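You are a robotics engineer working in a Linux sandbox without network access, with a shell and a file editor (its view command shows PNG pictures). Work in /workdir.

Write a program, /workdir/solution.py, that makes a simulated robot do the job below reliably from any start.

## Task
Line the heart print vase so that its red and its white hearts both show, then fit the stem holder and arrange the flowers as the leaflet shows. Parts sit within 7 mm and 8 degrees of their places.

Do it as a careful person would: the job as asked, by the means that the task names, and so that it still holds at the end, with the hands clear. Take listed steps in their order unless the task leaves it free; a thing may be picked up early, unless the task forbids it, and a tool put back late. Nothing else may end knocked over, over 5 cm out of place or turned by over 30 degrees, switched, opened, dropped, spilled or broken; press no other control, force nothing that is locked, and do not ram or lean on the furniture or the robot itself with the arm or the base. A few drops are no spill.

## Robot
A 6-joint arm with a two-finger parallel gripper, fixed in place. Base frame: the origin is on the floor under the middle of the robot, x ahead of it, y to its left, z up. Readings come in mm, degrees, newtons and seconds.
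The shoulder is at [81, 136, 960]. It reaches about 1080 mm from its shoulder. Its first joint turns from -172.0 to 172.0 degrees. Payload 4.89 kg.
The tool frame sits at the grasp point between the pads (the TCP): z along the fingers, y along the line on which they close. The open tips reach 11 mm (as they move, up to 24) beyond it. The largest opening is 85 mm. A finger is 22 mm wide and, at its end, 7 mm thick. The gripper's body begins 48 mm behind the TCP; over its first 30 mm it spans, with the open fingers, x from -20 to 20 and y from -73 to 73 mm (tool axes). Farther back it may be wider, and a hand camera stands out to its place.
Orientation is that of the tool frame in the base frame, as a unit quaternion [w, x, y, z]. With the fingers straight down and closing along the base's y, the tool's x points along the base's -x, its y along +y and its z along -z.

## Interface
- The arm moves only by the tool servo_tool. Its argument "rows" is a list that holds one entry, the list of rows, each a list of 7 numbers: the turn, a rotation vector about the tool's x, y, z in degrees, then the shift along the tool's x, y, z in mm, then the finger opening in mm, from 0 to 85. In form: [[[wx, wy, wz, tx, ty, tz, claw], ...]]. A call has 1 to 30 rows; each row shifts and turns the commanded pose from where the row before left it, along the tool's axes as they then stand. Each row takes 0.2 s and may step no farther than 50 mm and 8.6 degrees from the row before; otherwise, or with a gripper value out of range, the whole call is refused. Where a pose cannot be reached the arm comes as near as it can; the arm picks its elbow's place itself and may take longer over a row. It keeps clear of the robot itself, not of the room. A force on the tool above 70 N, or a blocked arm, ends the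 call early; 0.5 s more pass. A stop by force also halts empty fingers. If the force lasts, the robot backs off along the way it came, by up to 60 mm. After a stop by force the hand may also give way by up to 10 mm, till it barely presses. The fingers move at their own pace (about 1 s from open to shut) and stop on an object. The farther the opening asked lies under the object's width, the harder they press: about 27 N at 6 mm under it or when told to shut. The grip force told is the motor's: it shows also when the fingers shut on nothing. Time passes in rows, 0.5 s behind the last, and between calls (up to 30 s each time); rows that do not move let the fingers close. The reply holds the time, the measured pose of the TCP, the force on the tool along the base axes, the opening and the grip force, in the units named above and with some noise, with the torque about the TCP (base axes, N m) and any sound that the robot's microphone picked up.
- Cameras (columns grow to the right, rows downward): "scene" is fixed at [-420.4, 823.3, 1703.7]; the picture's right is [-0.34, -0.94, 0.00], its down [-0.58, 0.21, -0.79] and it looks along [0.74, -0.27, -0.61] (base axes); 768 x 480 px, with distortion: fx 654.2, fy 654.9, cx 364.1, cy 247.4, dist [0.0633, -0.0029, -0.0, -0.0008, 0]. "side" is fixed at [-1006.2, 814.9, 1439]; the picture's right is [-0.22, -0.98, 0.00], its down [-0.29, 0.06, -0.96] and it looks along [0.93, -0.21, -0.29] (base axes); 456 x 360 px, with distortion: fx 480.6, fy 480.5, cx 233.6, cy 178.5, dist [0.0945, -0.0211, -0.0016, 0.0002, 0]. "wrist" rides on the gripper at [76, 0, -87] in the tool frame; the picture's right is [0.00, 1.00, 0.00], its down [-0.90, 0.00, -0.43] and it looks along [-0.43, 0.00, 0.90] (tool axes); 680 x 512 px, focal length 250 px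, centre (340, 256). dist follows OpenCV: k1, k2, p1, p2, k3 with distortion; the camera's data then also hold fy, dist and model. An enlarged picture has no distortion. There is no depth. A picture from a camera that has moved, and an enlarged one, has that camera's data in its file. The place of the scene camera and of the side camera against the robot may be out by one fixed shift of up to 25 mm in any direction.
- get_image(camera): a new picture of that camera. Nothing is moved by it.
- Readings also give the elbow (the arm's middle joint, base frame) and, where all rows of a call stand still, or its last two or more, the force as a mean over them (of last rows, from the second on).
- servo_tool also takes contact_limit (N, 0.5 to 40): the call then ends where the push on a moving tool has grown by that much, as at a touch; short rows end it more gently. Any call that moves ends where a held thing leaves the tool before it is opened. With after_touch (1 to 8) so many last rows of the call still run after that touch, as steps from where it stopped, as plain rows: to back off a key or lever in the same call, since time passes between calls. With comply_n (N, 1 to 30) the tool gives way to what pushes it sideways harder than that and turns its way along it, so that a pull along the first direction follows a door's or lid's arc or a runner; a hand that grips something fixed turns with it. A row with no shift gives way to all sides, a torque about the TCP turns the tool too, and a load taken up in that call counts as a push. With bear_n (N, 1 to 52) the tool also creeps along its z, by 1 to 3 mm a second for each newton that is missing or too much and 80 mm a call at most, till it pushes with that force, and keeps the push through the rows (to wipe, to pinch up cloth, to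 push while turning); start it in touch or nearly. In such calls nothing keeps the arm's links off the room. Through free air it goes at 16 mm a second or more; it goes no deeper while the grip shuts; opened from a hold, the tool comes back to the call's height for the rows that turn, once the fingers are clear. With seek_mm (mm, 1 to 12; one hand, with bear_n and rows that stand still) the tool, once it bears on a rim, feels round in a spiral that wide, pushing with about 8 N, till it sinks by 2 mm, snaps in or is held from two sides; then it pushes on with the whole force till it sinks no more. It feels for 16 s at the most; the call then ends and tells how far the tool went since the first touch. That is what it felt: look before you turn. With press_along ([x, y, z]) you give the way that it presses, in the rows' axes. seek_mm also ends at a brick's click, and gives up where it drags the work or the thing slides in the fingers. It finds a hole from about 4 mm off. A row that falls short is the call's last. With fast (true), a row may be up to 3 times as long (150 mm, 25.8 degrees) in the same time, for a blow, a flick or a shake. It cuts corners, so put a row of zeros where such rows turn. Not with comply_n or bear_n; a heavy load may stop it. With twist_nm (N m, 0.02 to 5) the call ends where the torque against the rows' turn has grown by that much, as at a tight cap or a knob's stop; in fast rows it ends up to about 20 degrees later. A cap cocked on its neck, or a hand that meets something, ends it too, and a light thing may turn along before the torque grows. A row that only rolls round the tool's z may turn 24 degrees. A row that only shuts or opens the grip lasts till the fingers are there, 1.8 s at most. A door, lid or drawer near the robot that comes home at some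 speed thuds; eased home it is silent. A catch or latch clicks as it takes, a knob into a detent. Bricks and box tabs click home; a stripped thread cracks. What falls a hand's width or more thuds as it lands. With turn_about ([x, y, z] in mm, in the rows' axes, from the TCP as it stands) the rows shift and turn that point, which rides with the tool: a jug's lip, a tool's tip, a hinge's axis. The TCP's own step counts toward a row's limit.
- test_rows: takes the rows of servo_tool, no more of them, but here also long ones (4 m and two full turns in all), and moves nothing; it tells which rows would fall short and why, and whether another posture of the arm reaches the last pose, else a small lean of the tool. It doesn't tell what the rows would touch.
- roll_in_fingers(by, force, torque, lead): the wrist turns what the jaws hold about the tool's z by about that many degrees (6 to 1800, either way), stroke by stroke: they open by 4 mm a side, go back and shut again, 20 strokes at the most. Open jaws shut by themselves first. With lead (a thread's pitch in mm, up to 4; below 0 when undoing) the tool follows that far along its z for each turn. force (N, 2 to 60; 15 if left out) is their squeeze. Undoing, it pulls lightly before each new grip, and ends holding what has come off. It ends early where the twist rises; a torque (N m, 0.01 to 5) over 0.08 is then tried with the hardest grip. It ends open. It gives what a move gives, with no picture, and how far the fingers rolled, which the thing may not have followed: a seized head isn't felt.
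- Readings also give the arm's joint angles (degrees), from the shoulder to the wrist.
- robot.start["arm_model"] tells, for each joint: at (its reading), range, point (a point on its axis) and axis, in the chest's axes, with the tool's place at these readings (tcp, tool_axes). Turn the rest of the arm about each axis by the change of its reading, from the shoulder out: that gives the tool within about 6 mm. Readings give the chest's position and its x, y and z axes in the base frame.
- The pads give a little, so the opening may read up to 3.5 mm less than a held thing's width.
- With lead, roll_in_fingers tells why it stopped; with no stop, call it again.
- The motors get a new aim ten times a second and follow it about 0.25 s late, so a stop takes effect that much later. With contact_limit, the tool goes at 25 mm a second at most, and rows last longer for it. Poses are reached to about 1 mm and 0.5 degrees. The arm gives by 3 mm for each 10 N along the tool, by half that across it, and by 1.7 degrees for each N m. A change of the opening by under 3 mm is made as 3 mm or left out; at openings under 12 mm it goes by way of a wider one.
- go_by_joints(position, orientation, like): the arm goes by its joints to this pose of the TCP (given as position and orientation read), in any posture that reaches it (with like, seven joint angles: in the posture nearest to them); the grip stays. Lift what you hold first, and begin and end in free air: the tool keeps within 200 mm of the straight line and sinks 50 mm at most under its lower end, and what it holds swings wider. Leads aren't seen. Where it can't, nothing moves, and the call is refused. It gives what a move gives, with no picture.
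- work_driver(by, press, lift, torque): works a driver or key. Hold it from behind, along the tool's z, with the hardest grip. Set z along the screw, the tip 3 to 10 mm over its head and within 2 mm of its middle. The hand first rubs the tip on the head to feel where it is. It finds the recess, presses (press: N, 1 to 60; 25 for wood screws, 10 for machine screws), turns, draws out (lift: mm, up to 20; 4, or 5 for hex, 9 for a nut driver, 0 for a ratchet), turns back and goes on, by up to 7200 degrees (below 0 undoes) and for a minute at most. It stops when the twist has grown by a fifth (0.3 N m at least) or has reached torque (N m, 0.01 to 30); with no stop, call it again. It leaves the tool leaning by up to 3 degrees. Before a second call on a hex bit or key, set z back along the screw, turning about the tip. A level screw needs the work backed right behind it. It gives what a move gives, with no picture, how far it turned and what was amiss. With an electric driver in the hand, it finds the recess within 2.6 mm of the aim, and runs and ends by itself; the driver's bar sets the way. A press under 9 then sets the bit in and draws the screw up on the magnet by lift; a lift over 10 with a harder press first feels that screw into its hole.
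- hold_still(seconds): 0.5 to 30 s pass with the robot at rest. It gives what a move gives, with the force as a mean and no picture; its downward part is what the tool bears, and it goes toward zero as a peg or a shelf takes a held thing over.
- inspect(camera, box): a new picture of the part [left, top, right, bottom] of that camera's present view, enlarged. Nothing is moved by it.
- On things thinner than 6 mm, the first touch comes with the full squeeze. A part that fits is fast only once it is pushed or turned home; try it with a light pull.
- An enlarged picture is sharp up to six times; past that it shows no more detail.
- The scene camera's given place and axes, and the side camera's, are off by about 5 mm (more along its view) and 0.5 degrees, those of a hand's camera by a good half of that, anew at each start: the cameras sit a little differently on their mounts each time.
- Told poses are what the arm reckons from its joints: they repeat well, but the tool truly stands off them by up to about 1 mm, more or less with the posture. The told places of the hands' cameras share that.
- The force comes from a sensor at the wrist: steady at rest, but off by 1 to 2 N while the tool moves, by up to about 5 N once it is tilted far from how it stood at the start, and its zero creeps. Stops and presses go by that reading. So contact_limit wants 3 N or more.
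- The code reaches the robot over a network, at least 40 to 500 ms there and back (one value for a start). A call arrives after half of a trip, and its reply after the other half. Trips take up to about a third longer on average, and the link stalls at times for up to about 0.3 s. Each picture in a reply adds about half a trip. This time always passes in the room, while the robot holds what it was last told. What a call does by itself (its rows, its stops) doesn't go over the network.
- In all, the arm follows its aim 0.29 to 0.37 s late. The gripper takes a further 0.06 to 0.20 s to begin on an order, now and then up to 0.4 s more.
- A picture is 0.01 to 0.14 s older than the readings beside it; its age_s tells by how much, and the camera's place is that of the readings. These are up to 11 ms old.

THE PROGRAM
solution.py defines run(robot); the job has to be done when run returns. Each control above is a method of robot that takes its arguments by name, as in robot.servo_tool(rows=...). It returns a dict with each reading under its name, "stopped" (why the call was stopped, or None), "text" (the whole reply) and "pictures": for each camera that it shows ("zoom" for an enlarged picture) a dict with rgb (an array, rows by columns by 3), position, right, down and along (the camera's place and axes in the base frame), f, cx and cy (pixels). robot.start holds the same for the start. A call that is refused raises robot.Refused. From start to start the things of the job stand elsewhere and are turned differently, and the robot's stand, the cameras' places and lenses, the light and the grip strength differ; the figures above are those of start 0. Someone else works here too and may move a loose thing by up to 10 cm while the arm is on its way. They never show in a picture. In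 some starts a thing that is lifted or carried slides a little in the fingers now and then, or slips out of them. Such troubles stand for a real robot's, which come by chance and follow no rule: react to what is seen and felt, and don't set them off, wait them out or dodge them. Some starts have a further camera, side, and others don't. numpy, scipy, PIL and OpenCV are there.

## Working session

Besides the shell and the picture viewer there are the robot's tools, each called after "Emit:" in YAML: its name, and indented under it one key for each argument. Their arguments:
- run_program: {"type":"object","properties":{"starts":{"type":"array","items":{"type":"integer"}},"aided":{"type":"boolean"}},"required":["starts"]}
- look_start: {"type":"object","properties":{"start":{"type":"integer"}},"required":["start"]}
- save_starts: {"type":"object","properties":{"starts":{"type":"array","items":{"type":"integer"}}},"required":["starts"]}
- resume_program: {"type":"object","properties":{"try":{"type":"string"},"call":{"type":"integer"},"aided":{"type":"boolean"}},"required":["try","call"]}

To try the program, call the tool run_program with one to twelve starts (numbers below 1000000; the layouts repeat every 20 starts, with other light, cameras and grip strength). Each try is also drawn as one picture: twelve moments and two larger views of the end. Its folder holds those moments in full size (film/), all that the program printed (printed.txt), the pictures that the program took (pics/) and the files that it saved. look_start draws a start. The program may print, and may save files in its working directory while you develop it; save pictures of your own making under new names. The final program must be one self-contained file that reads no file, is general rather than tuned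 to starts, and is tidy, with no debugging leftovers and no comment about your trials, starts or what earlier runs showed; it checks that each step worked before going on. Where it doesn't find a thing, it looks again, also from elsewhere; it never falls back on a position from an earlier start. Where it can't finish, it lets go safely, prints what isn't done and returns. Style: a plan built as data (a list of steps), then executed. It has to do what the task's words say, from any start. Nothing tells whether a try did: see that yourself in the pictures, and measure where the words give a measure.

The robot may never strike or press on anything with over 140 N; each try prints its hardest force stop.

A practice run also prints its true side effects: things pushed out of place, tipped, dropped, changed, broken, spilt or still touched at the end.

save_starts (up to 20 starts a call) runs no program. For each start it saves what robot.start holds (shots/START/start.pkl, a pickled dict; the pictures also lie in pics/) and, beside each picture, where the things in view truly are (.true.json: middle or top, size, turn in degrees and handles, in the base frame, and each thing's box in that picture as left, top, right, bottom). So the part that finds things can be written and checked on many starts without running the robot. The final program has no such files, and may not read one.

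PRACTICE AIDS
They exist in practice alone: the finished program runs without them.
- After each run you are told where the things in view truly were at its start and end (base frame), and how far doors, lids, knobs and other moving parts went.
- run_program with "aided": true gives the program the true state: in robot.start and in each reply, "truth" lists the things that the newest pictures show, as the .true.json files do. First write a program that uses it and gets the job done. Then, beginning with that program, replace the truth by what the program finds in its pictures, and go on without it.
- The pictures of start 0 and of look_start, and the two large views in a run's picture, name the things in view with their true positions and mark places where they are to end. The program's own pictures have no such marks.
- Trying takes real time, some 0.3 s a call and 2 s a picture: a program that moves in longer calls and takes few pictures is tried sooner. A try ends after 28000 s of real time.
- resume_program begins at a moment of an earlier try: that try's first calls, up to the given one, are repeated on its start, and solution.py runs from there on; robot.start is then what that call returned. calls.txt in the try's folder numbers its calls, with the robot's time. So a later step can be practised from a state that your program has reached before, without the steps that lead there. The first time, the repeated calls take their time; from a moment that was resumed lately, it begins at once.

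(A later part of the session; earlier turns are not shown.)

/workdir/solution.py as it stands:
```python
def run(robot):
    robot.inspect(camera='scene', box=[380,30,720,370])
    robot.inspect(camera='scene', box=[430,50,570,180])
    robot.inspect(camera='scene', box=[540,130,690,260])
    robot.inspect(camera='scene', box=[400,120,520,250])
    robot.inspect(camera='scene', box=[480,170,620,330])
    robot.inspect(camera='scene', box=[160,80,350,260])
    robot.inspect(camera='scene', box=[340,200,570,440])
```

View /workdir/v/a.png

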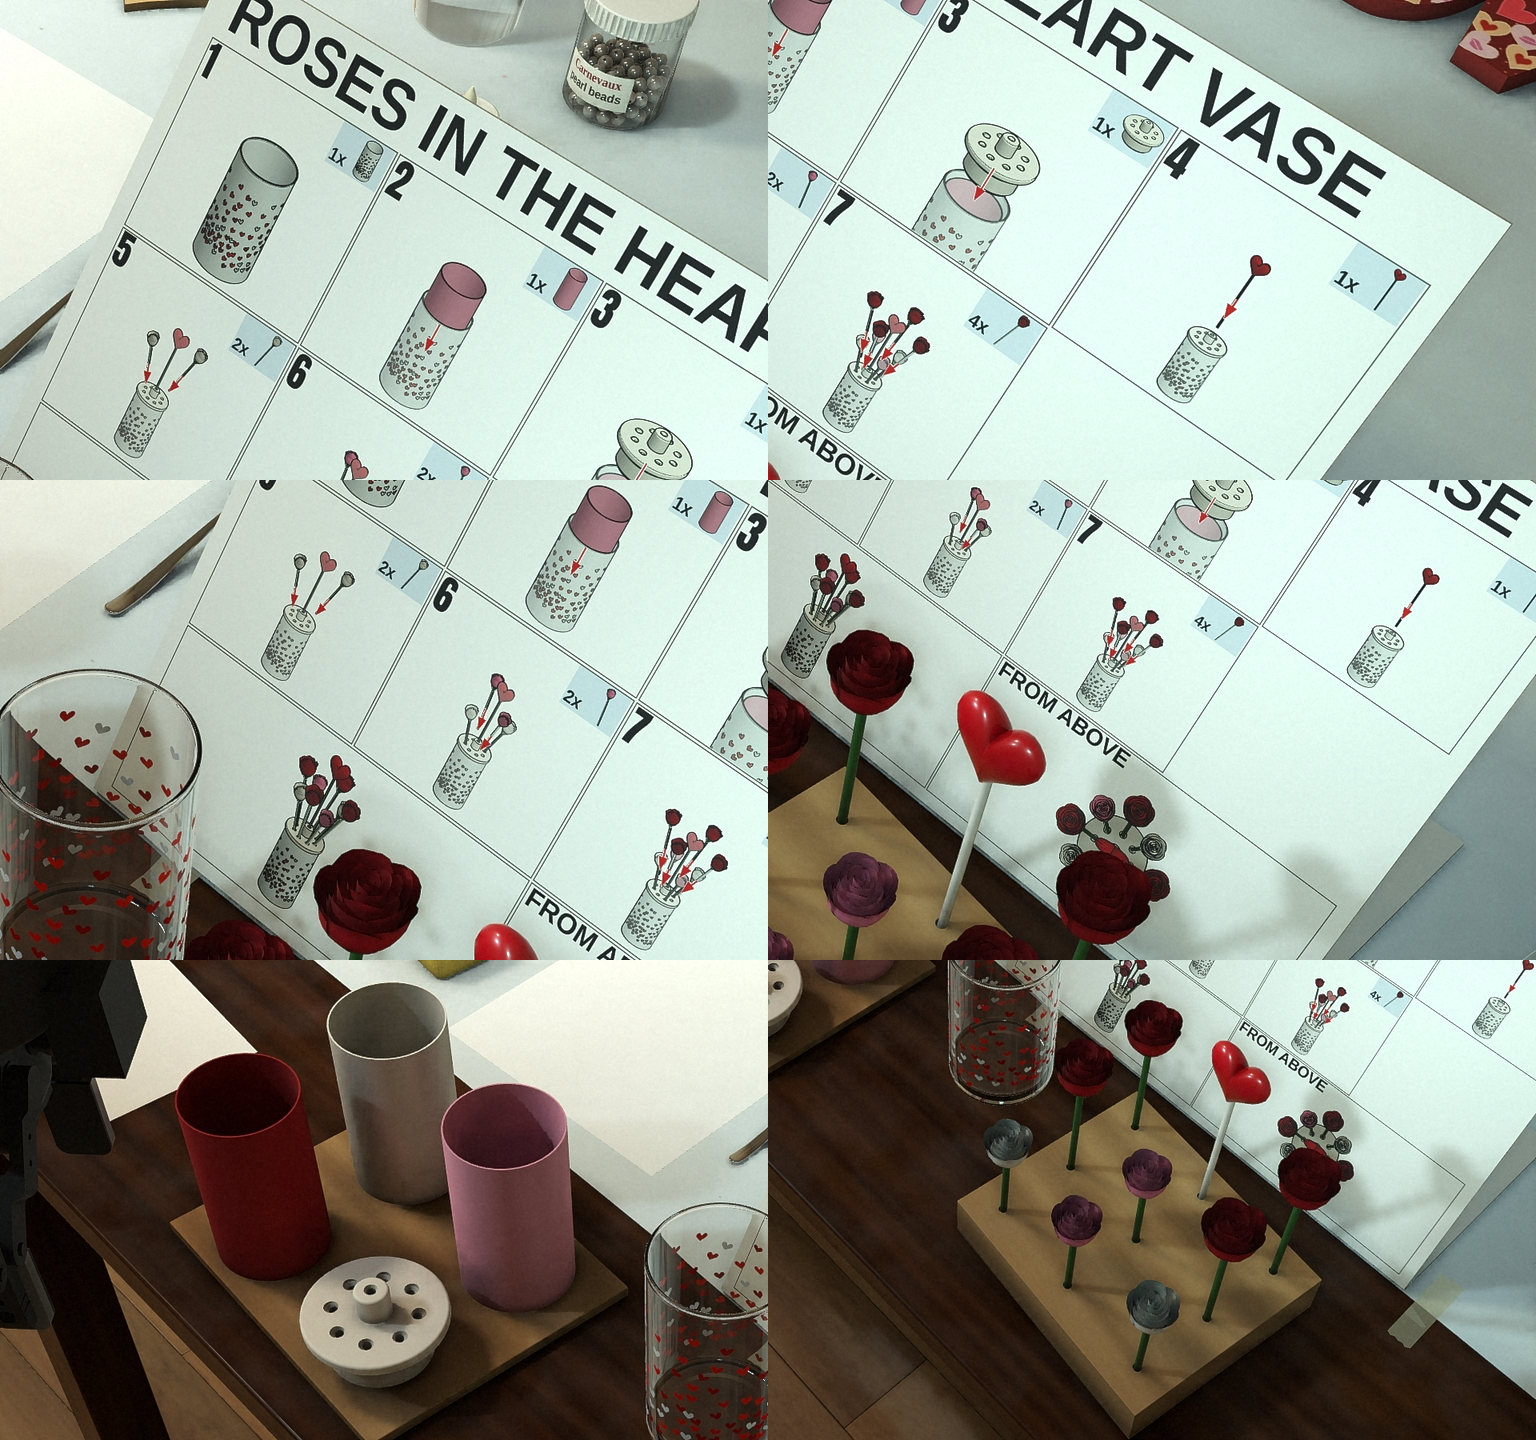

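```bash
cd /workdir; mkdir -p dev; cat > dev/lib0.py <<'E'
import numpy as np, cv2, pickle, time
from scipy.spatial.transform import Rotation as Rot
np.set_printoptions(precision=2, suppress=True, linewidth=160)
def q2R(q): return Rot.from_quat([q[1],q[2],q[3],q[0]]).as_matrix()
def unit(v): v=np.asarray(v,float); return v/np.linalg.norm(v)
def frame(z,x):
    z=unit(z); x=np.asarray(x,float); x=unit(x-z*(x@z)); return np.column_stack([x,np.cross(z,x),z])
def hd(a): a=np.radians(a); return np.array([np.cos(a),np.sin(a),0.])
UP=np.array([0,0,1.])
CAMP=np.array([76,0,-87.]); CAMR=np.column_stack([[0,1,0],[-0.9018,0,-0.4321],[-0.4321,0,0.9018]])
class Arm:
    def __init__(s,robot):
        s.r=robot; s.last=robot.start; s.sync(); s.g=min(85,s.last['finger_gap']); s.log=[]
    def sync(s):
        s.p=np.array(s.last['position'],float); s.R=q2R(s.last['orientation'])
    def rows(s,p,R,g,step=45,turn=8,p0=None,R0=None):
        p0=s.p if p0 is None else p0; R0=s.R if R0 is None else R0
        rv=Rot.from_matrix(R0.T@R).as_rotvec()
        n=max(1,int(np.ceil(np.linalg.norm(p-p0)/step)),int(np.ceil(np.degrees(np.linalg.norm(rv))/turn)))
        out=[];Rc=R0
        for i in range(n):
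            out.append([*np.degrees(rv/n),*(Rc.T@(p-p0)/n),g]); Rc=Rc@Rot.from_rotvec(rv/n).as_matrix()
        return [[float(v) for v in r] for r in out]
    def go(s,p=None,R=None,g=None,step=45,turn=8,wait=0,tag='',**kw):
        p=s.p if p is None else np.array(p,float); R=s.R if R is None else R
        if g is not None: s.g=g
        rows=s.rows(p,R,s.g,step,turn)+[[0,0,0,0,0,0,s.g]]*wait
        for i in range(0,len(rows),30):
            s.last=s.r.servo_tool(rows=[rows[i:i+30]],**kw)
            if s.last['stopped']: break
        l=s.last
        err=np.array(l['position'])-p; ae=np.degrees(Rot.from_matrix(q2R(l['orientation'])@R.T).as_rotvec())
        print(tag,'t',l['clock'],'p',l['position'],'err',err,'ae',ae,'F',l['force'],'T',l['torque'],'gap',l['finger_gap'],l['finger_force'],'stop',l['stopped'],l.get('sound',''))
        if l['stopped']: s.sync()
        else: s.p,s.R=p,R
        return l
    def campose(s,cam,target,right):
        z=unit(np.array(target,float)-cam); x=unit(right-z*(right@z)); C=np.column_stack([x,np.cross(z,x),z])
        R=C@CAMR.T
        return np.array(cam,float)-R@CAMP,R
    def zoom(s,P,k=6,cam='wrist',pic=None):
        pic=pic or s.pic(cam)
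        u=proj(pic,P); h,w=pic['rgb'].shape[:2]
        b=[u[0]-w/2/k,u[1]-h/2/k,u[0]+w/2/k,u[1]+h/2/k]
        b=[int(round(v)) for v in (max(0,b[0]),max(0,b[1]),min(w,b[2]),min(h,b[3]))]
        return s.r.inspect(camera=cam,box=b)['pictures']['zoom']
    def pic(s,cam='wrist'):
        if cam in s.last.get('pictures',{}): return s.last['pictures'][cam]
        return s.r.get_image(camera=cam)['pictures'][cam]
def proj(pic,P):
    d=np.asarray(P,float)-pic['position']; z=d@pic['along']
    return np.stack([pic['cx']+pic['f']*(d@pic['right'])/z,pic['cy']+pic.get('fy',pic['f'])*(d@pic['down'])/z],-1)
def truth(rep,name): return [t for t in rep['truth'] if t['name']==name]
E
cat > dev/e1.py <<'E'
def run(robot):
    a=Arm(robot)
    print(robot.start['truth'] if not isinstance(robot.start['truth'],list) else robot.start['truth'][:2])
    H=np.array([343,716,810.]); 
    right=hd(-48)
    front=hd(-138)
    # holder from straight above
    cam=H+[0,0,230]
    p,R=a.campose(cam,H,right); print(p,R)
    l=a.go([p[0],p[1],1130],R); print(l['text']); print(l.keys(), l['pictures'].keys())
    l=a.go(p,R)
    a.zoom(H,6)
    for d in (25,50):
        cam=H+230*(UP*np.cos(np.radians(d))+front*np.sin(np.radians(d)))
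        p,R=a.campose(cam,H,right); a.go(p,R); a.zoom(H,5)
    a.go(a.p+[0,0,200])
E
cat dev/lib0.py dev/e1.py > solution.py
```

```text
(no output)
```

Emit:
run_program:
  starts: [8]
  aided: true

```text
start 8: the program ran to its end; ended at 16 s after 11 calls; force stops 0; side effects: none; picture: runs/003_start8/film.png
truly, at the start (base frame, mm): heart print vase middle [554.0, 676.0, 833.0], turned 59.0 degrees; pink card liner middle [421.0, 787.0, 831.0], turned -48.0 degrees; stem holder middle [343.0, 716.0, 796.0], turned -48.0 degrees; heart pick middle [705.0, 533.0, 864.0], turned -52.0 degrees; red rose middle [657.0, 592.0, 847.0], turned -52.0 degrees; white rosebud middle [560.0, 515.0, 831.0], turned -52.0 degrees; red rose middle [750.0, 475.0, 847.0], turned -52.0 degrees; pink rosebud middle [606.0, 456.0, 830.0], turned -52.0 degrees; red rose middle [609.0, 555.0, 848.0], turned -52.0 degrees; white rosebud middle [653.0, 398.0, 830.0], turned -52.0 degrees; red rose middle [700.0, 436.0, 848.0], turned -52.0 degrees; pink rosebud middle [654.0, 495.0, 831.0], turned -52.0 degrees; red card liner middle [258.0, 806.0, 831.0], turned -48.0 degrees
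truly, at the end (base frame, mm): heart print vase middle [554.0, 676.0, 833.0], turned 59.0 degrees; pink card liner middle [421.0, 787.0, 831.0], turned -48.0 degrees; stem holder middle [343.0, 716.0, 796.0], turned -48.0 degrees; heart pick middle [705.0, 533.0, 864.0], turned -52.0 degrees; red rose middle [657.0, 592.0, 847.0], turned -52.0 degrees; white rosebud middle [560.0, 515.0, 831.0], turned -52.0 degrees; red rose middle [750.0, 475.0, 847.0], turned -52.0 degrees; pink rosebud middle [606.0, 456.0, 830.0], turned -52.0 degrees; red rose middle [609.0, 555.0, 848.0], turned -52.0 degrees; white rosebud middle [653.0, 398.0, 830.0], turned -52.0 degrees; red rose middle [700.0, 436.0, 848.0], turned -52.0 degrees; pink rosebud middle [654.0, 495.0, 831.0], turned -52.0 degrees; red card liner middle [258.0, 806.0, 831.0], turned -48.0 degrees; liner board middle [340.0, 797.0, 764.0], turned -48.0 degrees; white card liner middle [338.0, 879.0, 831.0], turned -48.0 degrees
[{'name': 'heart print vase', 'centre': [554.0, 676.0, 833.0], 'size': [85.0, 85.0, 146.0], 'yaw': 59.0, 'tilt': 0, 'foot_top_z': [760.0, 905.0]}, {'name': 'pink card liner', 'centre': [421.0, 787.0, 831.0], 'size': [75.0, 75.0, 127.0], 'yaw': -48.0, 'tilt': 0, 'foot_top_z': [768.0, 895.0]}]
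[320.   695.29 928.7 ] [[ 0.67  0.67  0.32]
 [ 0.6  -0.74  0.29]
 [ 0.43  0.   -0.9 ]]
 t 4.1 p [317.7, 662.9, 1130.9] err [ -2.3  -32.39   0.9 ] ae [-4.36 -1.83 19.99] F [0.7, 0.0, -0.8] T [0.03, 0.05, 0.06] gap 85.2 0.0 stop None 
clock: 4.1
position: [317.7, 662.9, 1130.9]
orientation: [-0.074, 0.835, 0.511, 0.191]
force: [0.7, 0.0, -0.8]
torque: [0.03, 0.05, 0.06]
finger_gap: 85.2
finger_force: 0.0
joint angles: [58.8, 17.0, 0.0, 80.9, 121.4, 92.5, 175.4]
elbow: [118.1, 109.9, 1367.0]
out of reach, approached as far as the arm can: row 16 (row 16: joint 6 at its end (1 is at the shoulder); short by 8.0 mm and 5.0 degrees)
joints allow a turn about the tool's z of: [0.0, -350.0]
chest position: [0.2, -0.2, 960.0]
chest axes: [[1.0, 0.0, 0.0], [0.0, 1.0, 0.0], [0.0, 0.0, 1.0]]
dict_keys(['stopped', 'text', 'clock', 'position', 'orientation', 'force', 'torque', 'finger_gap', 'finger_force', 'joint angles', 'elbow', 'out of reach, approached as far as the arm can', "joints allow a turn about the tool's z of", 'chest position', 'chest axes', 'truth', 'pictures']) dict_keys([])
 t 6.1 p [326.8, 648.3, 930.0] err [  6.8  -46.99   1.3 ] ae [-4.32 -1.93 19.98] F [0.8, 0.3, 0.0] T [-0.04, 0.11, 0.06] gap 85.2 0.0 stop None 
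 t 9.3 p [305.7, 605.3, 908.6] err [ 20.82 -58.37   4.1 ] ae [-4.49 -1.62 20.15] F [1.8, 1.1, -0.6] T [-0.04, 0.13, 0.15] gap 85.2 0.1 stop None 
 t 12.5 p [292.1, 574.2, 868.1] err [ 31.46 -67.65   5.5 ] ae [-4.36 -1.93 19.83] F [2.3, 1.2, -0.3] T [0.03, 0.07, 0.27] gap 85.2 0.0 stop None 
 t 15.8 p [282.7, 588.0, 1066.8] err [ 22.06 -53.85   4.2 ] ae [-4.5  -1.81 19.76] F [2.2, 0.7, -0.9] T [0.13, 0.02, 0.27] gap 85.2 0.1 stop None
```

```bash
cd /workdir; python3 - <<'E'
s=open('dev/lib0.py').read()
s=s.replace("        if l['stopped']: s.sync()","        oor=[(k,l[k]) for k in l if k.startswith('out of')]\n        if oor: print('   OOR',oor)\n        if l['stopped'] or oor: s.sync()")
s=s.replace("        if cam in s.last.get('pictures',{}): return s.last['pictures'][cam]\n","")
s=s.replace("""    def zoom(s,P,k=6,cam='wrist',pic=None):
        pic=pic or s.pic(cam)
        u=proj(pic,P); h,w=pic['rgb'].shape[:2]
""","""    def wcam(s):
        C=s.R@CAMR
        return dict(position=s.p+s.R@CAMP,right=C[:,0],down=C[:,1],along=C[:,2],f=s.r.start['pictures']['wrist']['f'],cx=340,cy=256)
    def zoom(s,P,k=6,cam='wrist'):
        pic=s.wcam() if cam=='wrist' else s.r.start['pictures'][cam]
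        u=proj(pic,P); h,w=s.r.start['pictures'][cam]['rgb'].shape[:2]
""")
open('dev/lib0.py','w').write(s)
E
cat > dev/e1.py <<'E'
def run(robot):
    a=Arm(robot)
    H=np.array([343,716,810.]); 
    right=-hd(-48)
    front=hd(-138)
    def view(P,d,dist,k,fr=front):
        cam=P+dist*(UP*np.cos(np.radians(d))+fr*np.sin(np.radians(d)))
        p,R=a.campose(cam,P,np.cross(fr,UP)); a.go(p,R); a.zoom(P,k)
    p,R=a.campose(H+[0,0,400],H,right); a.go(p,R)
    view(H,0,240,3.5); a.pic()
    view(H,30,240,3.5)
    view(H-[0,0,15],60,240,3.5)
    view(H-[0,0,15],85,260,3.5)
    view(H,30,400,2)
    V=np.array([554,676,833.])
    view(V,30,400,2)
    view(V,80,300,2.5)
    view(V,30,400,2)
    K=np.array([654,495,860.])
    view(K,30,400,2)
    view(K,0,330,2)
    view(K,80,330,1.6)
    view(K,30,400,2)
    L=np.array([775,545,800.])
    view(L,20,380,3)
    a.zoom(L,6)
E
cat dev/lib0.py dev/e1.py > solution.py
cat > dev/mont.py <<'E'
import sys,cv2,numpy as np,glob
# usage: mont.py out cols scale files...
out,cols,sc=sys.argv[1],int(sys.argv[2]),float(sys.argv[3])
ims=[]
for f in sys.argv[4:]:
    im=cv2.imread(f); w,h=int(680*sc),int(512*sc)
    k=min(w/im.shape[1],h/im.shape[0]); im=cv2.resize(im,None,fx=k,fy=k,interpolation=cv2.INTER_AREA)
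    c=np.zeros((h,w,3),np.uint8); c[:im.shape[0],:im.shape[1]]=im[:h,:w]
    cv2.putText(c,f.split('/')[-1][:-4],(3,14),0,0.5,(0,255,255),1); ims.append(c)
while len(ims)%cols: ims.append(np.zeros_like(ims[0]))
cv2.imwrite(out,np.vstack([np.hstack(ims[i:i+cols]) for i in range(0,len(ims),cols)]))
E
```

```text
(no output)
```

Emit:
run_program:
  starts: [8]

```text
start 8: the program ran to its end; ended at 43 s after 29 calls; force stops 0; side effects: none; picture: runs/004_start8/film.png
truly, at the start (base frame, mm): heart print vase middle [554.0, 676.0, 833.0], turned 59.0 degrees; pink card liner middle [421.0, 787.0, 831.0], turned -48.0 degrees; stem holder middle [343.0, 716.0, 796.0], turned -48.0 degrees; heart pick middle [705.0, 533.0, 864.0], turned -52.0 degrees; red rose middle [657.0, 592.0, 847.0], turned -52.0 degrees; white rosebud middle [560.0, 515.0, 831.0], turned -52.0 degrees; red rose middle [750.0, 475.0, 847.0], turned -52.0 degrees; pink rosebud middle [606.0, 456.0, 830.0], turned -52.0 degrees; red rose middle [609.0, 555.0, 848.0], turned -52.0 degrees; white rosebud middle [653.0, 398.0, 830.0], turned -52.0 degrees; red rose middle [700.0, 436.0, 848.0], turned -52.0 degrees; pink rosebud middle [654.0, 495.0, 831.0], turned -52.0 degrees; red card liner middle [258.0, 806.0, 831.0], turned -48.0 degrees
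truly, at the end (base frame, mm): heart print vase middle [554.0, 676.0, 833.0], turned 59.0 degrees; pink card liner middle [421.0, 787.0, 831.0], turned -48.0 degrees; stem holder middle [343.0, 716.0, 796.0], turned -48.0 degrees; heart pick middle [705.0, 533.0, 864.0], turned -52.0 degrees; red rose middle [657.0, 592.0, 847.0], turned -52.0 degrees; white rosebud middle [560.0, 515.0, 831.0], turned -52.0 degrees; red rose middle [750.0, 475.0, 847.0], turned -52.0 degrees; pink rosebud middle [606.0, 456.0, 830.0], turned -52.0 degrees; red rose middle [609.0, 555.0, 848.0], turned -52.0 degrees; white rosebud middle [653.0, 398.0, 830.0], turned -52.0 degrees; red rose middle [700.0, 436.0, 848.0], turned -52.0 degrees; pink rosebud middle [654.0, 495.0, 831.0], turned -52.0 degrees; stem block middle [655.0, 495.0, 780.0], turned -52.0 degrees; leaflet middle [771.0, 700.0, 893.0], turned -45.0 degrees; string art plaque middle [1050.0, 476.0, 918.0], turned -142.0 degrees; butterfly box flap middle [1037.0, 525.0, 816.0], turned to -0.0 degrees (shut 0.0, open 95.0)
truly, parts that move: butterfly box flap turns from 0 (shut) to 95 (open) degrees: -0 at the start, -0 to -0 on the way, -0 at the end
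2 0.0 stop None 
   OOR [('out of reach, approached as far as the arm can', 'row 6 (row 6: joint 3 at its end (1 is at the shoulder); short by 20.0 mm and 4.0 degrees)')]
 t 4.1 p [360.5, 716.9, 989.3] err [ -5.5  -19.81  50.6 ] ae [ 0.86 -1.76 -2.72] F [-0.4, -0.4, -0.3] T [0.06, -0.04, -0.02] gap 85.2 0.0 stop None 
   OOR [('out of reach, approached as far as the arm can', 'row 3 (row 3: joint 3 at its end (1 is at the shoulder); short by 11.0 mm and 1.0 degrees)')]
 t 7.5 p [315.1, 691.5, 937.8] err [0.01 0.63 0.87] ae [-0.21  0.02 -0.28] F [0.2, -0.2, 0.2] T [0.03, 0.03, 0.02] gap 85.2 0.1 stop None 
 t 9.9 p [271.6, 652.2, 886.4] err [-0.07  0.43  0.25] ae [-0.   -0.07 -0.33] F [1.1, 0.8, -0.3] T [-0.08, 0.11, 0.05] gap 85.2 0.0 stop None 
 t 12.4 p [235.3, 620.2, 839.6] err [0.38 1.52 0.81] ae [-0.07 -0.07  0.03] F [1.7, 1.2, -0.4] T [-0.05, 0.06, 0.08] gap 85.2 0.0 stop None 
 t 15.7 p [255.4, 638.0, 1076.7] err [-0.24  0.66  1.2 ] ae [ 0.19 -0.07 -0.27] F [0.0, 0.1, 0.0] T [0.0, 0.0, 0.0] gap 85.2 0.1 stop None 
 t 19.2 p [465.9, 598.5, 1099.5] err [-0.74  1.16  1.  ] ae [ 0.19 -0.07 -0.27] F [0.0, 0.3, -0.3] T [-0.05, 0.0, 0.01] gap 85.2 0.0 stop None 
 t 23.2 p [419.7, 555.7, 897.2] err [-0.19  0.45  0.96] ae [-0.05 -0.12 -0.3 ] F [1.4, 1.0, -0.1] T [-0.08, 0.09, 0.06] gap 85.2 0.0 stop None 
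 t 26.4 p [466.2, 597.6, 1100.1] err [-0.44  0.26  1.6 ] ae [ 0.15  0.04 -0.37] F [0.4, 0.0, 0.1] T [0.01, 0.06, 0.01] gap 85.2 0.1 stop None 
 t 29.1 p [566.4, 416.0, 1126.5] err [-0.24 -0.34  1.  ] ae [ 0.26  0.08 -0.37] F [0.5, -0.7, 0.1] T [0.07, 0.08, 0.0] gap 85.2 0.0 stop None 
 t 31.8 p [641.4, 483.8, 1093.8] err [-35.6  -31.91  15.1 ] ae [ 6.29 -7.19 -0.09] F [-0.6, -0.6, 0.0] T [0.08, -0.06, 0.0] gap 85.2 0.1 stop None 
   OOR [('out of reach, approached as far as the arm can', 'row 3 (row 3: joint 3 at its end (1 is at the shoulder); short by 11.0 mm and 2.0 degrees)')]
 t 35.6 p [497.2, 355.2, 928.6] err [-0.73  0.72  0.15] ae [-0.  -0.1 -0.4] F [1.4, 0.4, -0.4] T [-0.01, 0.05, 0.11] gap 85.2 0.1 stop None 
 t 38.6 p [565.9, 416.7, 1125.0] err [-0.74  0.36 -0.5 ] ae [ 0.12 -0.22 -0.23] F [-0.3, -0.3, -0.3] T [0.05, -0.05, 0.0] gap 85.2 0.2 stop None 
 t 41.5 p [719.4, 498.0, 1065.6] err [-8.91 -4.96  2.52] ae [ 0.68 -0.68 -0.27] F [-0.2, 0.1, -0.2] T [-0.03, -0.03, 0.0] gap 85.2 0.0 stop None 
   OOR [('out of reach, approached as far as the arm can', 'row 5 (row 5: joint 3 at its end (1 is at the shoulder); short by 11.0 mm and 1.0 degrees)')]
```

```bash
cd /workdir; head -3 runs/004_start8/printed.txt; python3 dev/mont.py v/a.png 3 0.9 $(ls runs/004_start8/pics/*.png | tail -n +4 | sed -n '2,4p;5,7p')
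```

```text
 t 2.4 p [351.1, 680.5, 1106.3] err [-14.9  -56.21   7.6 ] ae [ 2.27 -5.18 -8.76] F [-0.4, -0.4, -0.2] T [0.06, -0.02, -0.02] gap 85.2 0.0 stop None 
   OOR [('out of reach, approached as far as the arm can', 'row 6 (row 6: joint 3 at its end (1 is at the shoulder); short by 20.0 mm and 4.0 degrees)')]
 t 4.1 p [360.5, 716.9, 989.3] err [ -5.5  -19.81  50.6 ] ae [ 0.86 -1.76 -2.72] F [-0.4, -0.4, -0.3] T [0.06, -0.04, -0.02] gap 85.2 0.0 stop None 
```

View /workdir/v/a.png

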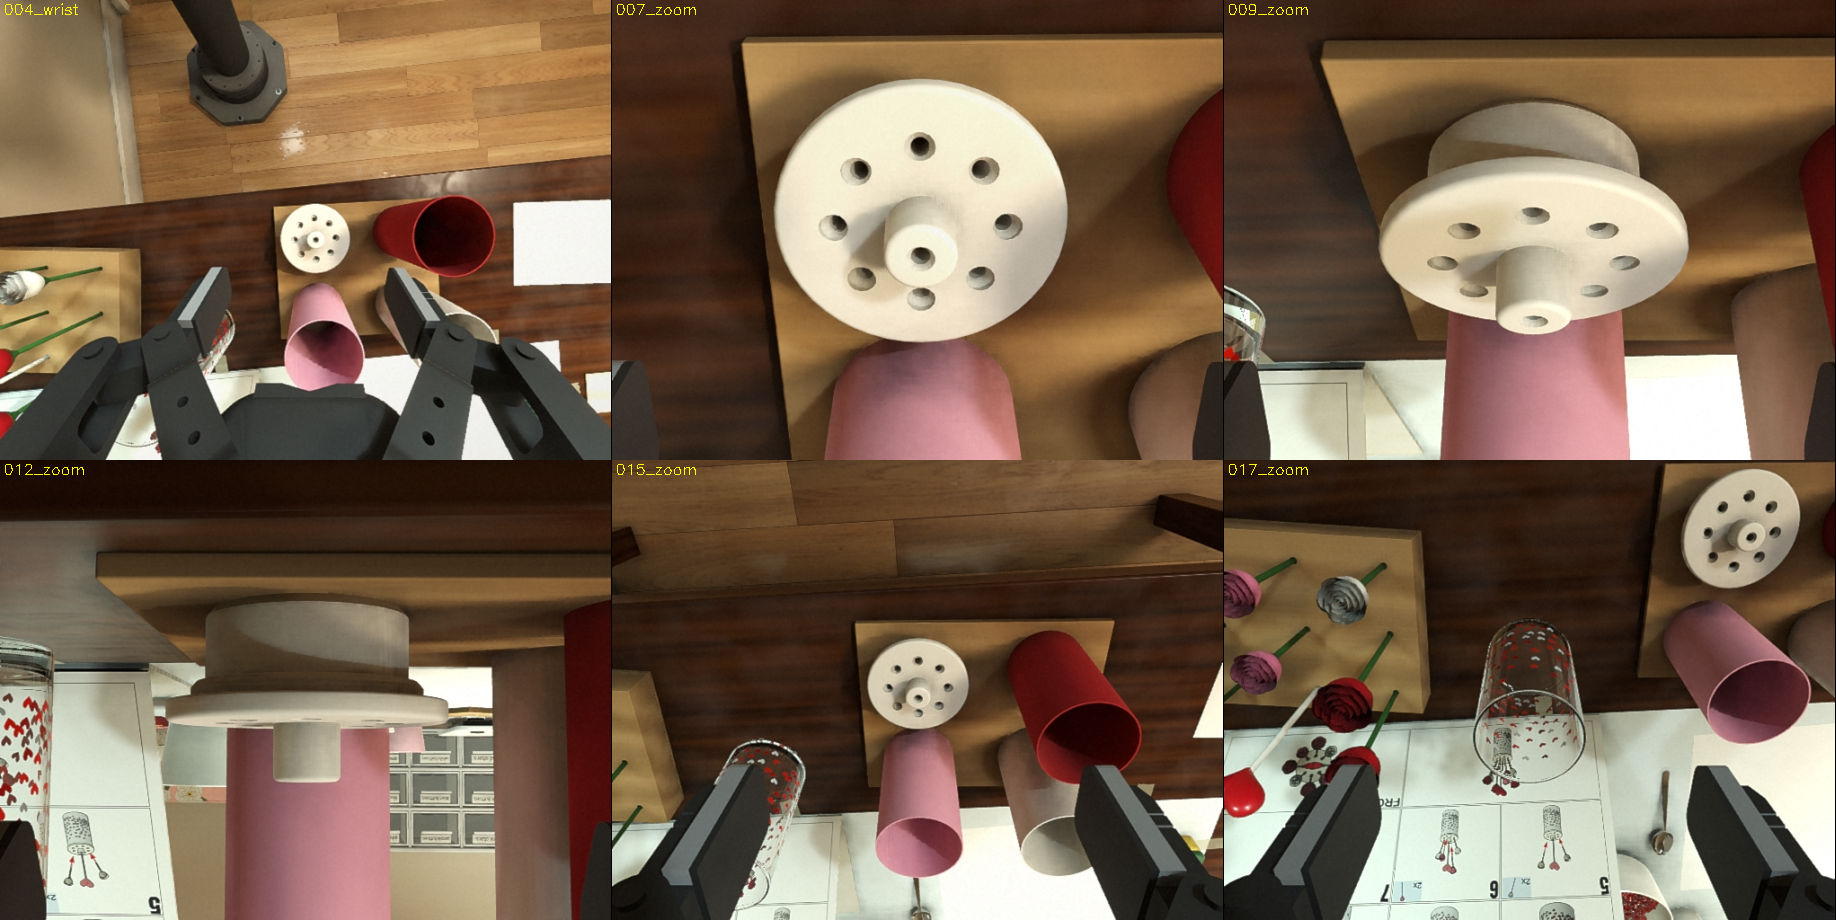

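```bash
cd /workdir; python3 dev/mont.py v/a.png 3 0.9 $(ls runs/004_start8/pics/*.png | tail -n +4 | sed -n '8,20p' | head -6);  ls runs/004_start8/pics/*.png | tail -3
```

```text
runs/004_start8/pics/032_zoom.png
runs/004_start8/pics/035_zoom.png
runs/004_start8/pics/036_zoom.png
```

View /workdir/v/a.png

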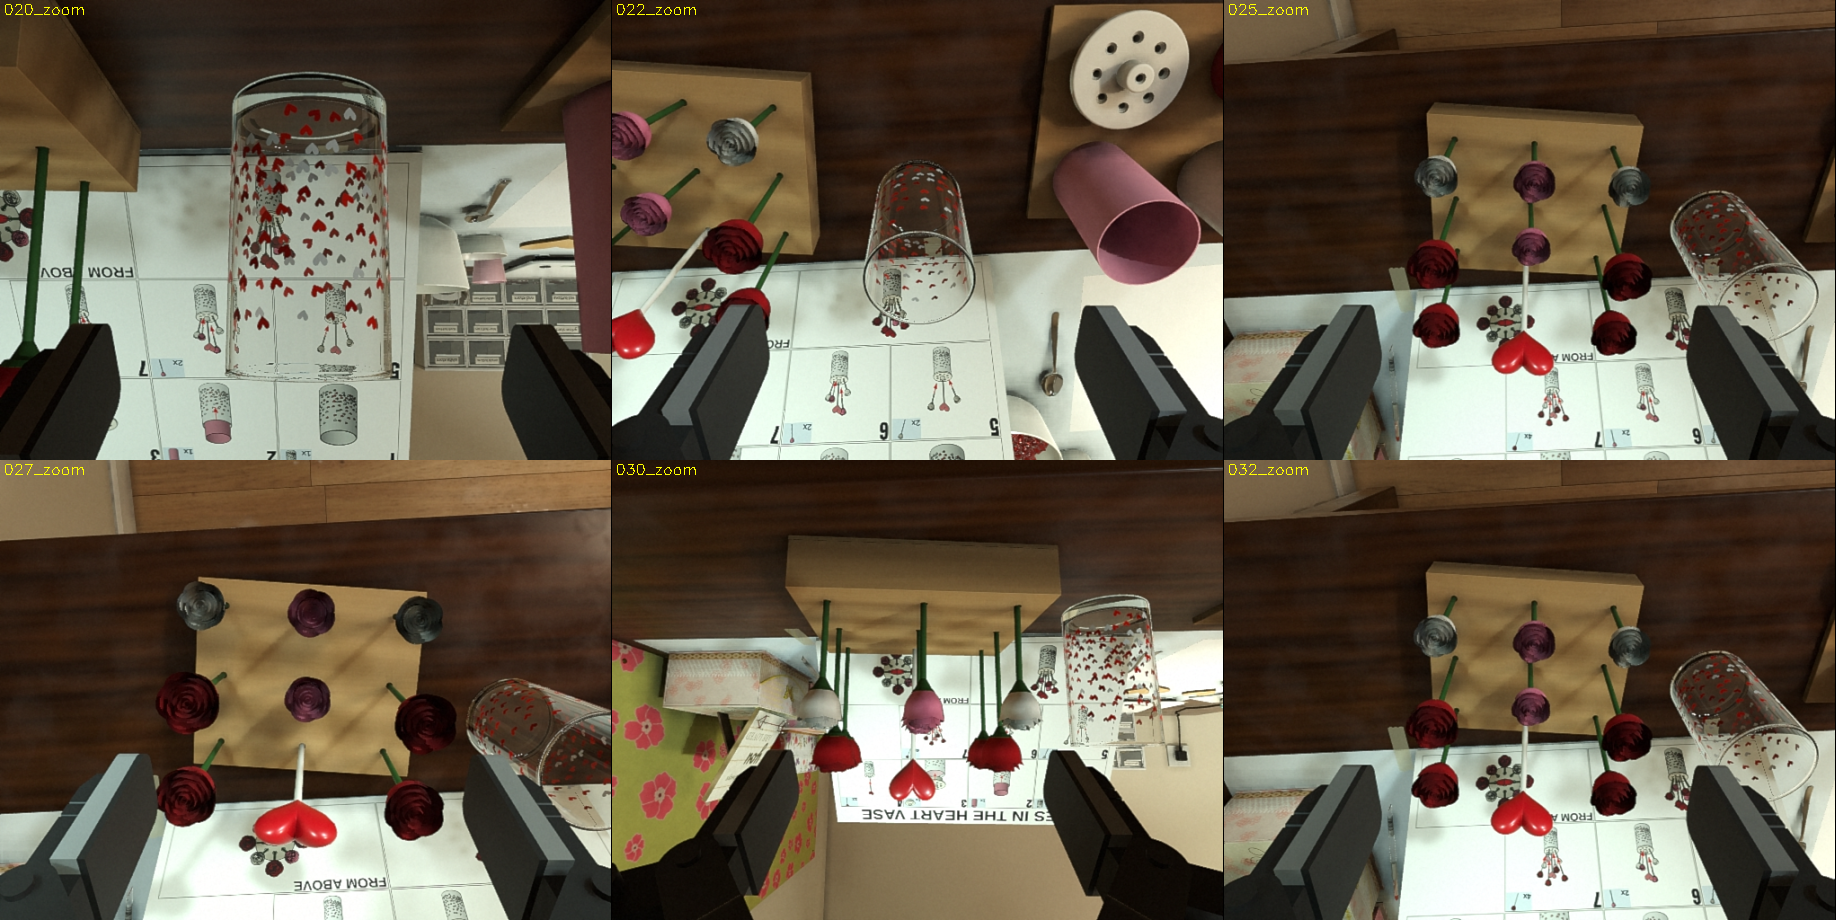

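```bash
cd /workdir; cat > dev/kin.py <<'E'
import numpy as np
from scipy.spatial.transform import Rotation as Rot
class Kin:
    def __init__(s,start):
        m=start['arm_model']; s.idx=[i for i,a in enumerate(m['axis']) if np.linalg.norm(a)>.5]
        s.at=np.array(m['at'])[s.idx]; s.range=np.array(m['range'])[s.idx]
        s.pt=np.array(m['point'])[s.idx]; s.ax=np.array(m['axis'])[s.idx]; s.ax/=np.linalg.norm(s.ax,axis=1)[:,None]
        s.tcp=np.array(m['tcp']); s.R0=Rot.from_matrix(np.array(m['tool_axes']).T).as_matrix(); s.chest=np.array(start['chest position'])
    def fk(s,q):
        R=np.eye(3); t=np.zeros(3); pts=[];axs=[]
        for p,a,d in zip(s.pt,s.ax,np.radians(q-s.at)):
            pts.append(R@p+t+s.chest); axs.append(R@a)
            Q=Rot.from_rotvec(a*d).as_matrix(); t=t+R@(p-Q@p); R=R@Q
        return R@s.tcp+t+s.chest,R@s.R0,np.array(pts),np.array(axs)
    def ik(s,p,R,q):
        q=np.array(q,float)
        for it in range(100):
            pc,Rc,pts,axs=s.fk(q)
            e=np.r_[(p-pc)/300,Rot.from_matrix(R@Rc.T).as_rotvec()]
            if np.linalg.norm(e)<1e-4: return q,True
            J=np.vstack([np.cross(axs,pc-pts).T/300,axs.T])
            d=J.T@np.linalg.solve(J@J.T+1e-3*np.eye(6),e); d*=min(1,.2/np.abs(d).max())
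            q+=np.degrees(d)
        return q,False
E
cat > dev/t1.py <<'E'
import sys; sys.path.insert(0,'dev')
from lib0 import *; from kin import *
st=pickle.load(open('shots/8/start.pkl','rb')); k=Kin(st); print(k.at,k.range,k.pt)
q0=k.at
for i in range(20):
    s=pickle.load(open(f'shots/{i}/start.pkl','rb')); print(i,s['joint angles'],s['arm_model']['point'][0],s['chest position'],s['pictures']['wrist']['f'],s['pictures']['wrist']['rgb'].shape)
a=Arm.__new__(Arm)
H=np.array([343,716,810.])
for h in (400,240):
    p,R=a.campose(H+[0,0,h],H,-hd(-48)); print(p,R[:,2],k.ik(p,R,q0))
E
python3 dev/t1.py
```

```text
[49.01  3.33 87.81 91.14 90.01 49.01] [[-170.  170.]
 [ -95.  112.]
 [   2.  164.]
 [ -66.  273.]
 [-170.  170.]
 [-175.  175.]] [[ 60.    0.    0. ]
 [-44.2  90.5   0. ]
 [ 70.9  23.2 424.3]
 [328.  319.1 416.5]
 [232.2 402.4 416.5]
 [297.8 477.9 316.5]]
0 [-8.9, 8.5, 0.0, 84.9, 93.5, 90.0, -8.9] [60.0, 0.0, 0.0] [0.0, 0.0, 960.1] 249.6 (512, 680, 3)
1 [8.5, -11.3, 0.0, 103.4, 92.1, 90.0, 8.6] [60.0, 0.0, 0.0] [-0.1, 0.1, 959.8] 249.6 (512, 680, 3)
2 [59.3, 3.6, 0.0, 78.1, 81.7, 90.0, 59.2] [60.0, 0.0, 0.0] [0.1, -0.1, 960.0] 249.6 (512, 680, 3)
3 [49.3, 3.2, 0.0, 89.3, 92.5, 90.0, 49.3] [60.0, 0.0, 0.0] [-0.1, 0.0, 960.1] 249.6 (512, 680, 3)
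4 [6.3, -17.4, 0.0, 111.1, 93.9, 90.0, 6.2] [60.0, 0.0, 0.0] [0.1, 0.0, 960.1] 249.6 (512, 680, 3)
5 [-3.5, -15.3, 0.0, 101.4, 86.0, 89.9, -3.7] [60.0, 0.0, 0.0] [-0.1, -0.0, 960.0] 249.6 (512, 680, 3)
6 [73.6, 7.2, 0.0, 85.4, 92.6, 90.0, 73.6] [60.0, 0.0, 0.0] [0.1, -0.0, 960.0] 249.6 (512, 680, 3)
7 [-7.1, 3.8, 0.0, 89.3, 93.1, 90.0, -7.1] [60.0, 0.0, 0.0] [-0.2, -0.1, 960.2] 249.6 (512, 680, 3)
8 [49.0, 3.3, 0.0, 87.8, 91.1, 90.0, 49.0] [60.0, 0.0, 0.0] [0.2, -0.2, 960.0] 249.6 (512, 680, 3)
9 [70.8, -5.4, 0.0, 87.0, 81.6, 90.0, 70.7] [60.0, 0.0, 0.0] [-0.0, 0.1, 960.1] 249.6 (512, 680, 3)
10 [-6.0, 4.6, 0.0, 79.9, 84.6, 90.0, -6.1] [60.0, 0.0, 0.0] [0.2, 0.1, 960.0] 249.6 (512, 680, 3)
11 [77.3, 6.7, 0.0, 81.5, 88.2, 90.0, 77.3] [60.0, 0.0, 0.0] [-0.0, 0.0, 960.0] 249.6 (512, 680, 3)
12 [-9.8, -1.2, 0.0, 88.4, 87.2, 90.0, -9.8] [60.0, 0.0, 0.0] [-0.1, -0.0, 959.9] 249.6 (512, 680, 3)
13 [59.8, -10.2, 0.0, 93.9, 83.7, 90.0, 59.8] [60.0, 0.0, 0.0] [0.0, 0.2, 960.2] 249.6 (512, 680, 3)
14 [9.2, -13.2, 0.0, 99.0, 85.7, 90.0, 9.0] [60.0, 0.0, 0.0] [0.0, 0.1, 960.0] 249.6 (512, 680, 3)
15 [67.2, -4.8, 0.0, 96.6, 91.8, 90.0, 67.2] [60.0, 0.0, 0.0] [-0.0, -0.1, 959.9] 249.6 (512, 680, 3)
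16 [-7.0, -12.5, 0.0, 98.0, 85.5, 90.0, -7.0] [60.0, 0.0, 0.0] [-0.1, -0.1, 960.0] 249.6 (512, 680, 3)
17 [3.7, 3.2, 0.0, 86.9, 90.1, 90.0, 3.6] [60.0, 0.0, 0.0] [-0.0, -0.0, 959.9] 249.6 (512, 680, 3)
18 [-8.4, 10.0, 0.0, 82.4, 92.4, 90.0, -8.4] [60.0, 0.0, 0.0] [-0.1, 0.1, 960.1] 249.6 (512, 680, 3)
19 [17.5, -14.8, 0.0, 106.4, 91.7, 90.0, 17.5] [60.0, 0.0, 0.0] [0.2, -0.1, 959.9] 249.6 (512, 680, 3)
[ 366.    736.71 1098.7 ] [-0.32 -0.29 -0.9 ] (array([55.67, 64.77, -3.86, 38.33, 83.6 , 12.63]), False)
[366.   736.71 938.7 ] [-0.32 -0.29 -0.9 ] (array([55.92, 71.92,  2.61, 49.96, 83.96, 12.64]), False)
```

```bash
cd /workdir; cat > dev/e1.py <<'E'
def run(robot):
    a=Arm(robot)
    H=np.array([343,716,804.]); 
    right=-hd(-48)
    front=hd(-138)
    def view(P,d,dist,k,fr=front):
        cam=P+dist*(UP*np.cos(np.radians(d))+fr*np.sin(np.radians(d)))
        p,R=a.campose(cam,P,np.cross(fr,UP)); a.go(p,R); a.zoom(P,k)
    view(H,30,400,2)
    for d in (10,14,18,22,26):
        view(H+28*front,d,165,6)
    view(H,30,400,2)
    L=np.array([756,563,812.])
    view(L,35,400,4,hd(-165))
    view(L,35,400,4,hd(-120))
    view(L,15,300,4,hd(-135))
    K=np.array([654,495,860.])
    view(K,30,400,2)
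    view(K+[-48,-39,0],85,250,2.5,hd(-120))
    a.zoom([606,456,885],6)
    a.zoom([700,436,915],6)
    a.zoom([705,533,940],6)
    a.go(g=40,wait=4); a.pic(); a.zoom(a.p,4,'scene')
    a.go(g=0,wait=4); a.pic(); a.zoom(a.p,4,'scene')
E
cat dev/lib0.py dev/e1.py > solution.py
```

```text
(no output)
```

Emit:
run_program:
  starts: [8]
  aided: true

```text
start 8: the program ran to its end; ended at 43 s after 33 calls; force stops 0; side effects: none; picture: runs/005_start8/film.png
truly, at the start (base frame, mm): heart print vase middle [554.0, 676.0, 833.0], turned 59.0 degrees; pink card liner middle [421.0, 787.0, 831.0], turned -48.0 degrees; stem holder middle [343.0, 716.0, 796.0], turned -48.0 degrees; heart pick middle [705.0, 533.0, 864.0], turned -52.0 degrees; red rose middle [657.0, 592.0, 847.0], turned -52.0 degrees; white rosebud middle [560.0, 515.0, 831.0], turned -52.0 degrees; red rose middle [750.0, 475.0, 847.0], turned -52.0 degrees; pink rosebud middle [606.0, 456.0, 830.0], turned -52.0 degrees; red rose middle [609.0, 555.0, 848.0], turned -52.0 degrees; white rosebud middle [653.0, 398.0, 830.0], turned -52.0 degrees; red rose middle [700.0, 436.0, 848.0], turned -52.0 degrees; pink rosebud middle [654.0, 495.0, 831.0], turned -52.0 degrees; red card liner middle [258.0, 806.0, 831.0], turned -48.0 degrees
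truly, at the end (base frame, mm): heart print vase middle [554.0, 676.0, 833.0], turned 59.0 degrees; pink card liner middle [421.0, 787.0, 831.0], turned -48.0 degrees; stem holder middle [343.0, 716.0, 796.0], turned -48.0 degrees; heart pick middle [705.0, 533.0, 864.0], turned -52.0 degrees; red rose middle [657.0, 592.0, 847.0], turned -52.0 degrees; white rosebud middle [560.0, 515.0, 831.0], turned -52.0 degrees; red rose middle [750.0, 475.0, 847.0], turned -52.0 degrees; pink rosebud middle [606.0, 456.0, 830.0], turned -52.0 degrees; red rose middle [609.0, 555.0, 848.0], turned -52.0 degrees; white rosebud middle [653.0, 398.0, 830.0], turned -52.0 degrees; red rose middle [700.0, 436.0, 848.0], turned -52.0 degrees; pink rosebud middle [654.0, 495.0, 831.0], turned -52.0 degrees; stem block middle [655.0, 495.0, 780.0], turned -52.0 degrees; leaflet middle [771.0, 700.0, 893.0], turned -45.0 degrees
truly, parts that move: butterfly box flap turns from 0 (shut) to 95 (open) degrees: -0 at the start, -0 to -0 on the way, -0 at the end
 t 2.1 p [255.4, 637.6, 1069.8] err [-0.24  0.26  0.3 ] ae [ 0.07 -0.12  0.13] F [0.3, -0.1, 0.1] T [0.03, 0.03, 0.02] gap 85.2 0.0 stop None 
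 t 4.9 p [337.8, 711.5, 862.1] err [-0.11  0.08 -0.16] ae [-0.18 -0.28  0.04] F [-0.6, -0.1, 0.3] T [0.01, -0.08, 0.01] gap 85.2 0.1 stop None 
 t 6.9 p [334.4, 708.7, 863.7] err [-0.45  0.04  0.11] ae [-0.15  0.15  0.08] F [-0.1, -0.4, 0.0] T [0.07, 0.0, -0.02] gap 85.2 0.0 stop None 
 t 8.8 p [331.8, 706.1, 864.6] err [ 0.07  0.25 -0.04] ae [-0.11  0.22  0.06] F [0.1, 0.1, 0.0] T [-0.01, 0.02, 0.0] gap 85.2 0.0 stop None 
 t 10.7 p [328.6, 703.3, 865.1] err [ 0.04  0.3  -0.29] ae [ 0.04 -0.03 -0.02] F [0.1, -0.5, 0.1] T [0.09, 0.03, 0.0] gap 85.2 0.0 stop None 
 t 12.6 p [324.8, 700.1, 865.8] err [-0.57 -0.02 -0.03] ae [ 0.18  0.1  -0.06] F [-0.3, -0.2, 0.2] T [0.03, -0.04, 0.0] gap 85.2 0.0 stop None 
 t 15.4 p [255.7, 637.3, 1069.1] err [ 0.06 -0.04 -0.4 ] ae [-0.08 -0.05  0.09] F [0.1, 0.4, -0.2] T [-0.06, 0.01, -0.01] gap 85.2 0.1 stop None 
 t 19.7 p [619.5, 527.1, 1065.9] err [-1.03  0.4  -0.34] ae [-0.06 -0.21  0.1 ] F [0.2, 0.2, 0.2] T [-0.02, 0.02, 0.0] gap 85.2 0.1 stop None 
 t 22.7 p [685.3, 442.2, 1066.8] err [-0.58  0.66  0.56] ae [ 0.12 -0.2  -0.03] F [0.2, -0.1, 0.0] T [0.01, 0.03, 0.03] gap 85.2 0.1 stop None 
 t 25.2 p [725.8, 520.5, 1019.5] err [-16.8  -29.1   17.22] ae [ 4.49 -3.48  4.28] F [-0.2, -0.1, 0.3] T [0.03, -0.04, 0.01] gap 85.2 0.0 stop None 
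   OOR [('out of reach, approached as far as the arm can', 'row 3 (row 3: joint 3 at its end (1 is at the shoulder); short by 3.0 mm and 1.0 degrees)')]
 t 28.9 p [567.2, 416.7, 1126.1] err [0.56 0.36 0.6 ] ae [-0.11  0.07 -0.27] F [0.0, 0.3, 0.7] T [-0.06, 0.0, 0.01] gap 85.2 0.0 stop None 
 t 32.3 p [537.8, 339.3, 903.5] err [-0.46  0.63  0.58] ae [ 0.01 -0.12 -0.08] F [1.9, 1.1, -0.2] T [-0.05, 0.1, 0.2] gap 85.2 0.0 stop None 
 t 37.7 p [538.1, 339.3, 903.4] err [-0.16  0.63  0.48] ae [ 0.11  0.01 -0.16] F [1.6, 1.2, -0.3] T [-0.04, 0.08, 0.17] gap 40.4 0.0 stop None 
 t 41.8 p [538.1, 339.3, 903.4] err [-0.16  0.63  0.48] ae [ 0.11  0.01 -0.16] F [1.7, 1.0, -0.5] T [0.0, 0.08, 0.18] gap 0.0 24.2 stop None
```

```bash
cd /workdir; ls runs/005_start8/pics/*.png | tail -n +4 > /tmp/l; python3 dev/mont.py v/a.png 3 0.8 $(sed -n '2,6p;8p' /tmp/l); python3 dev/mont.py v/b.png 3 0.8 $(sed -n '9p;13,15p;18,19p' /tmp/l)
```

```text
(no output)
```

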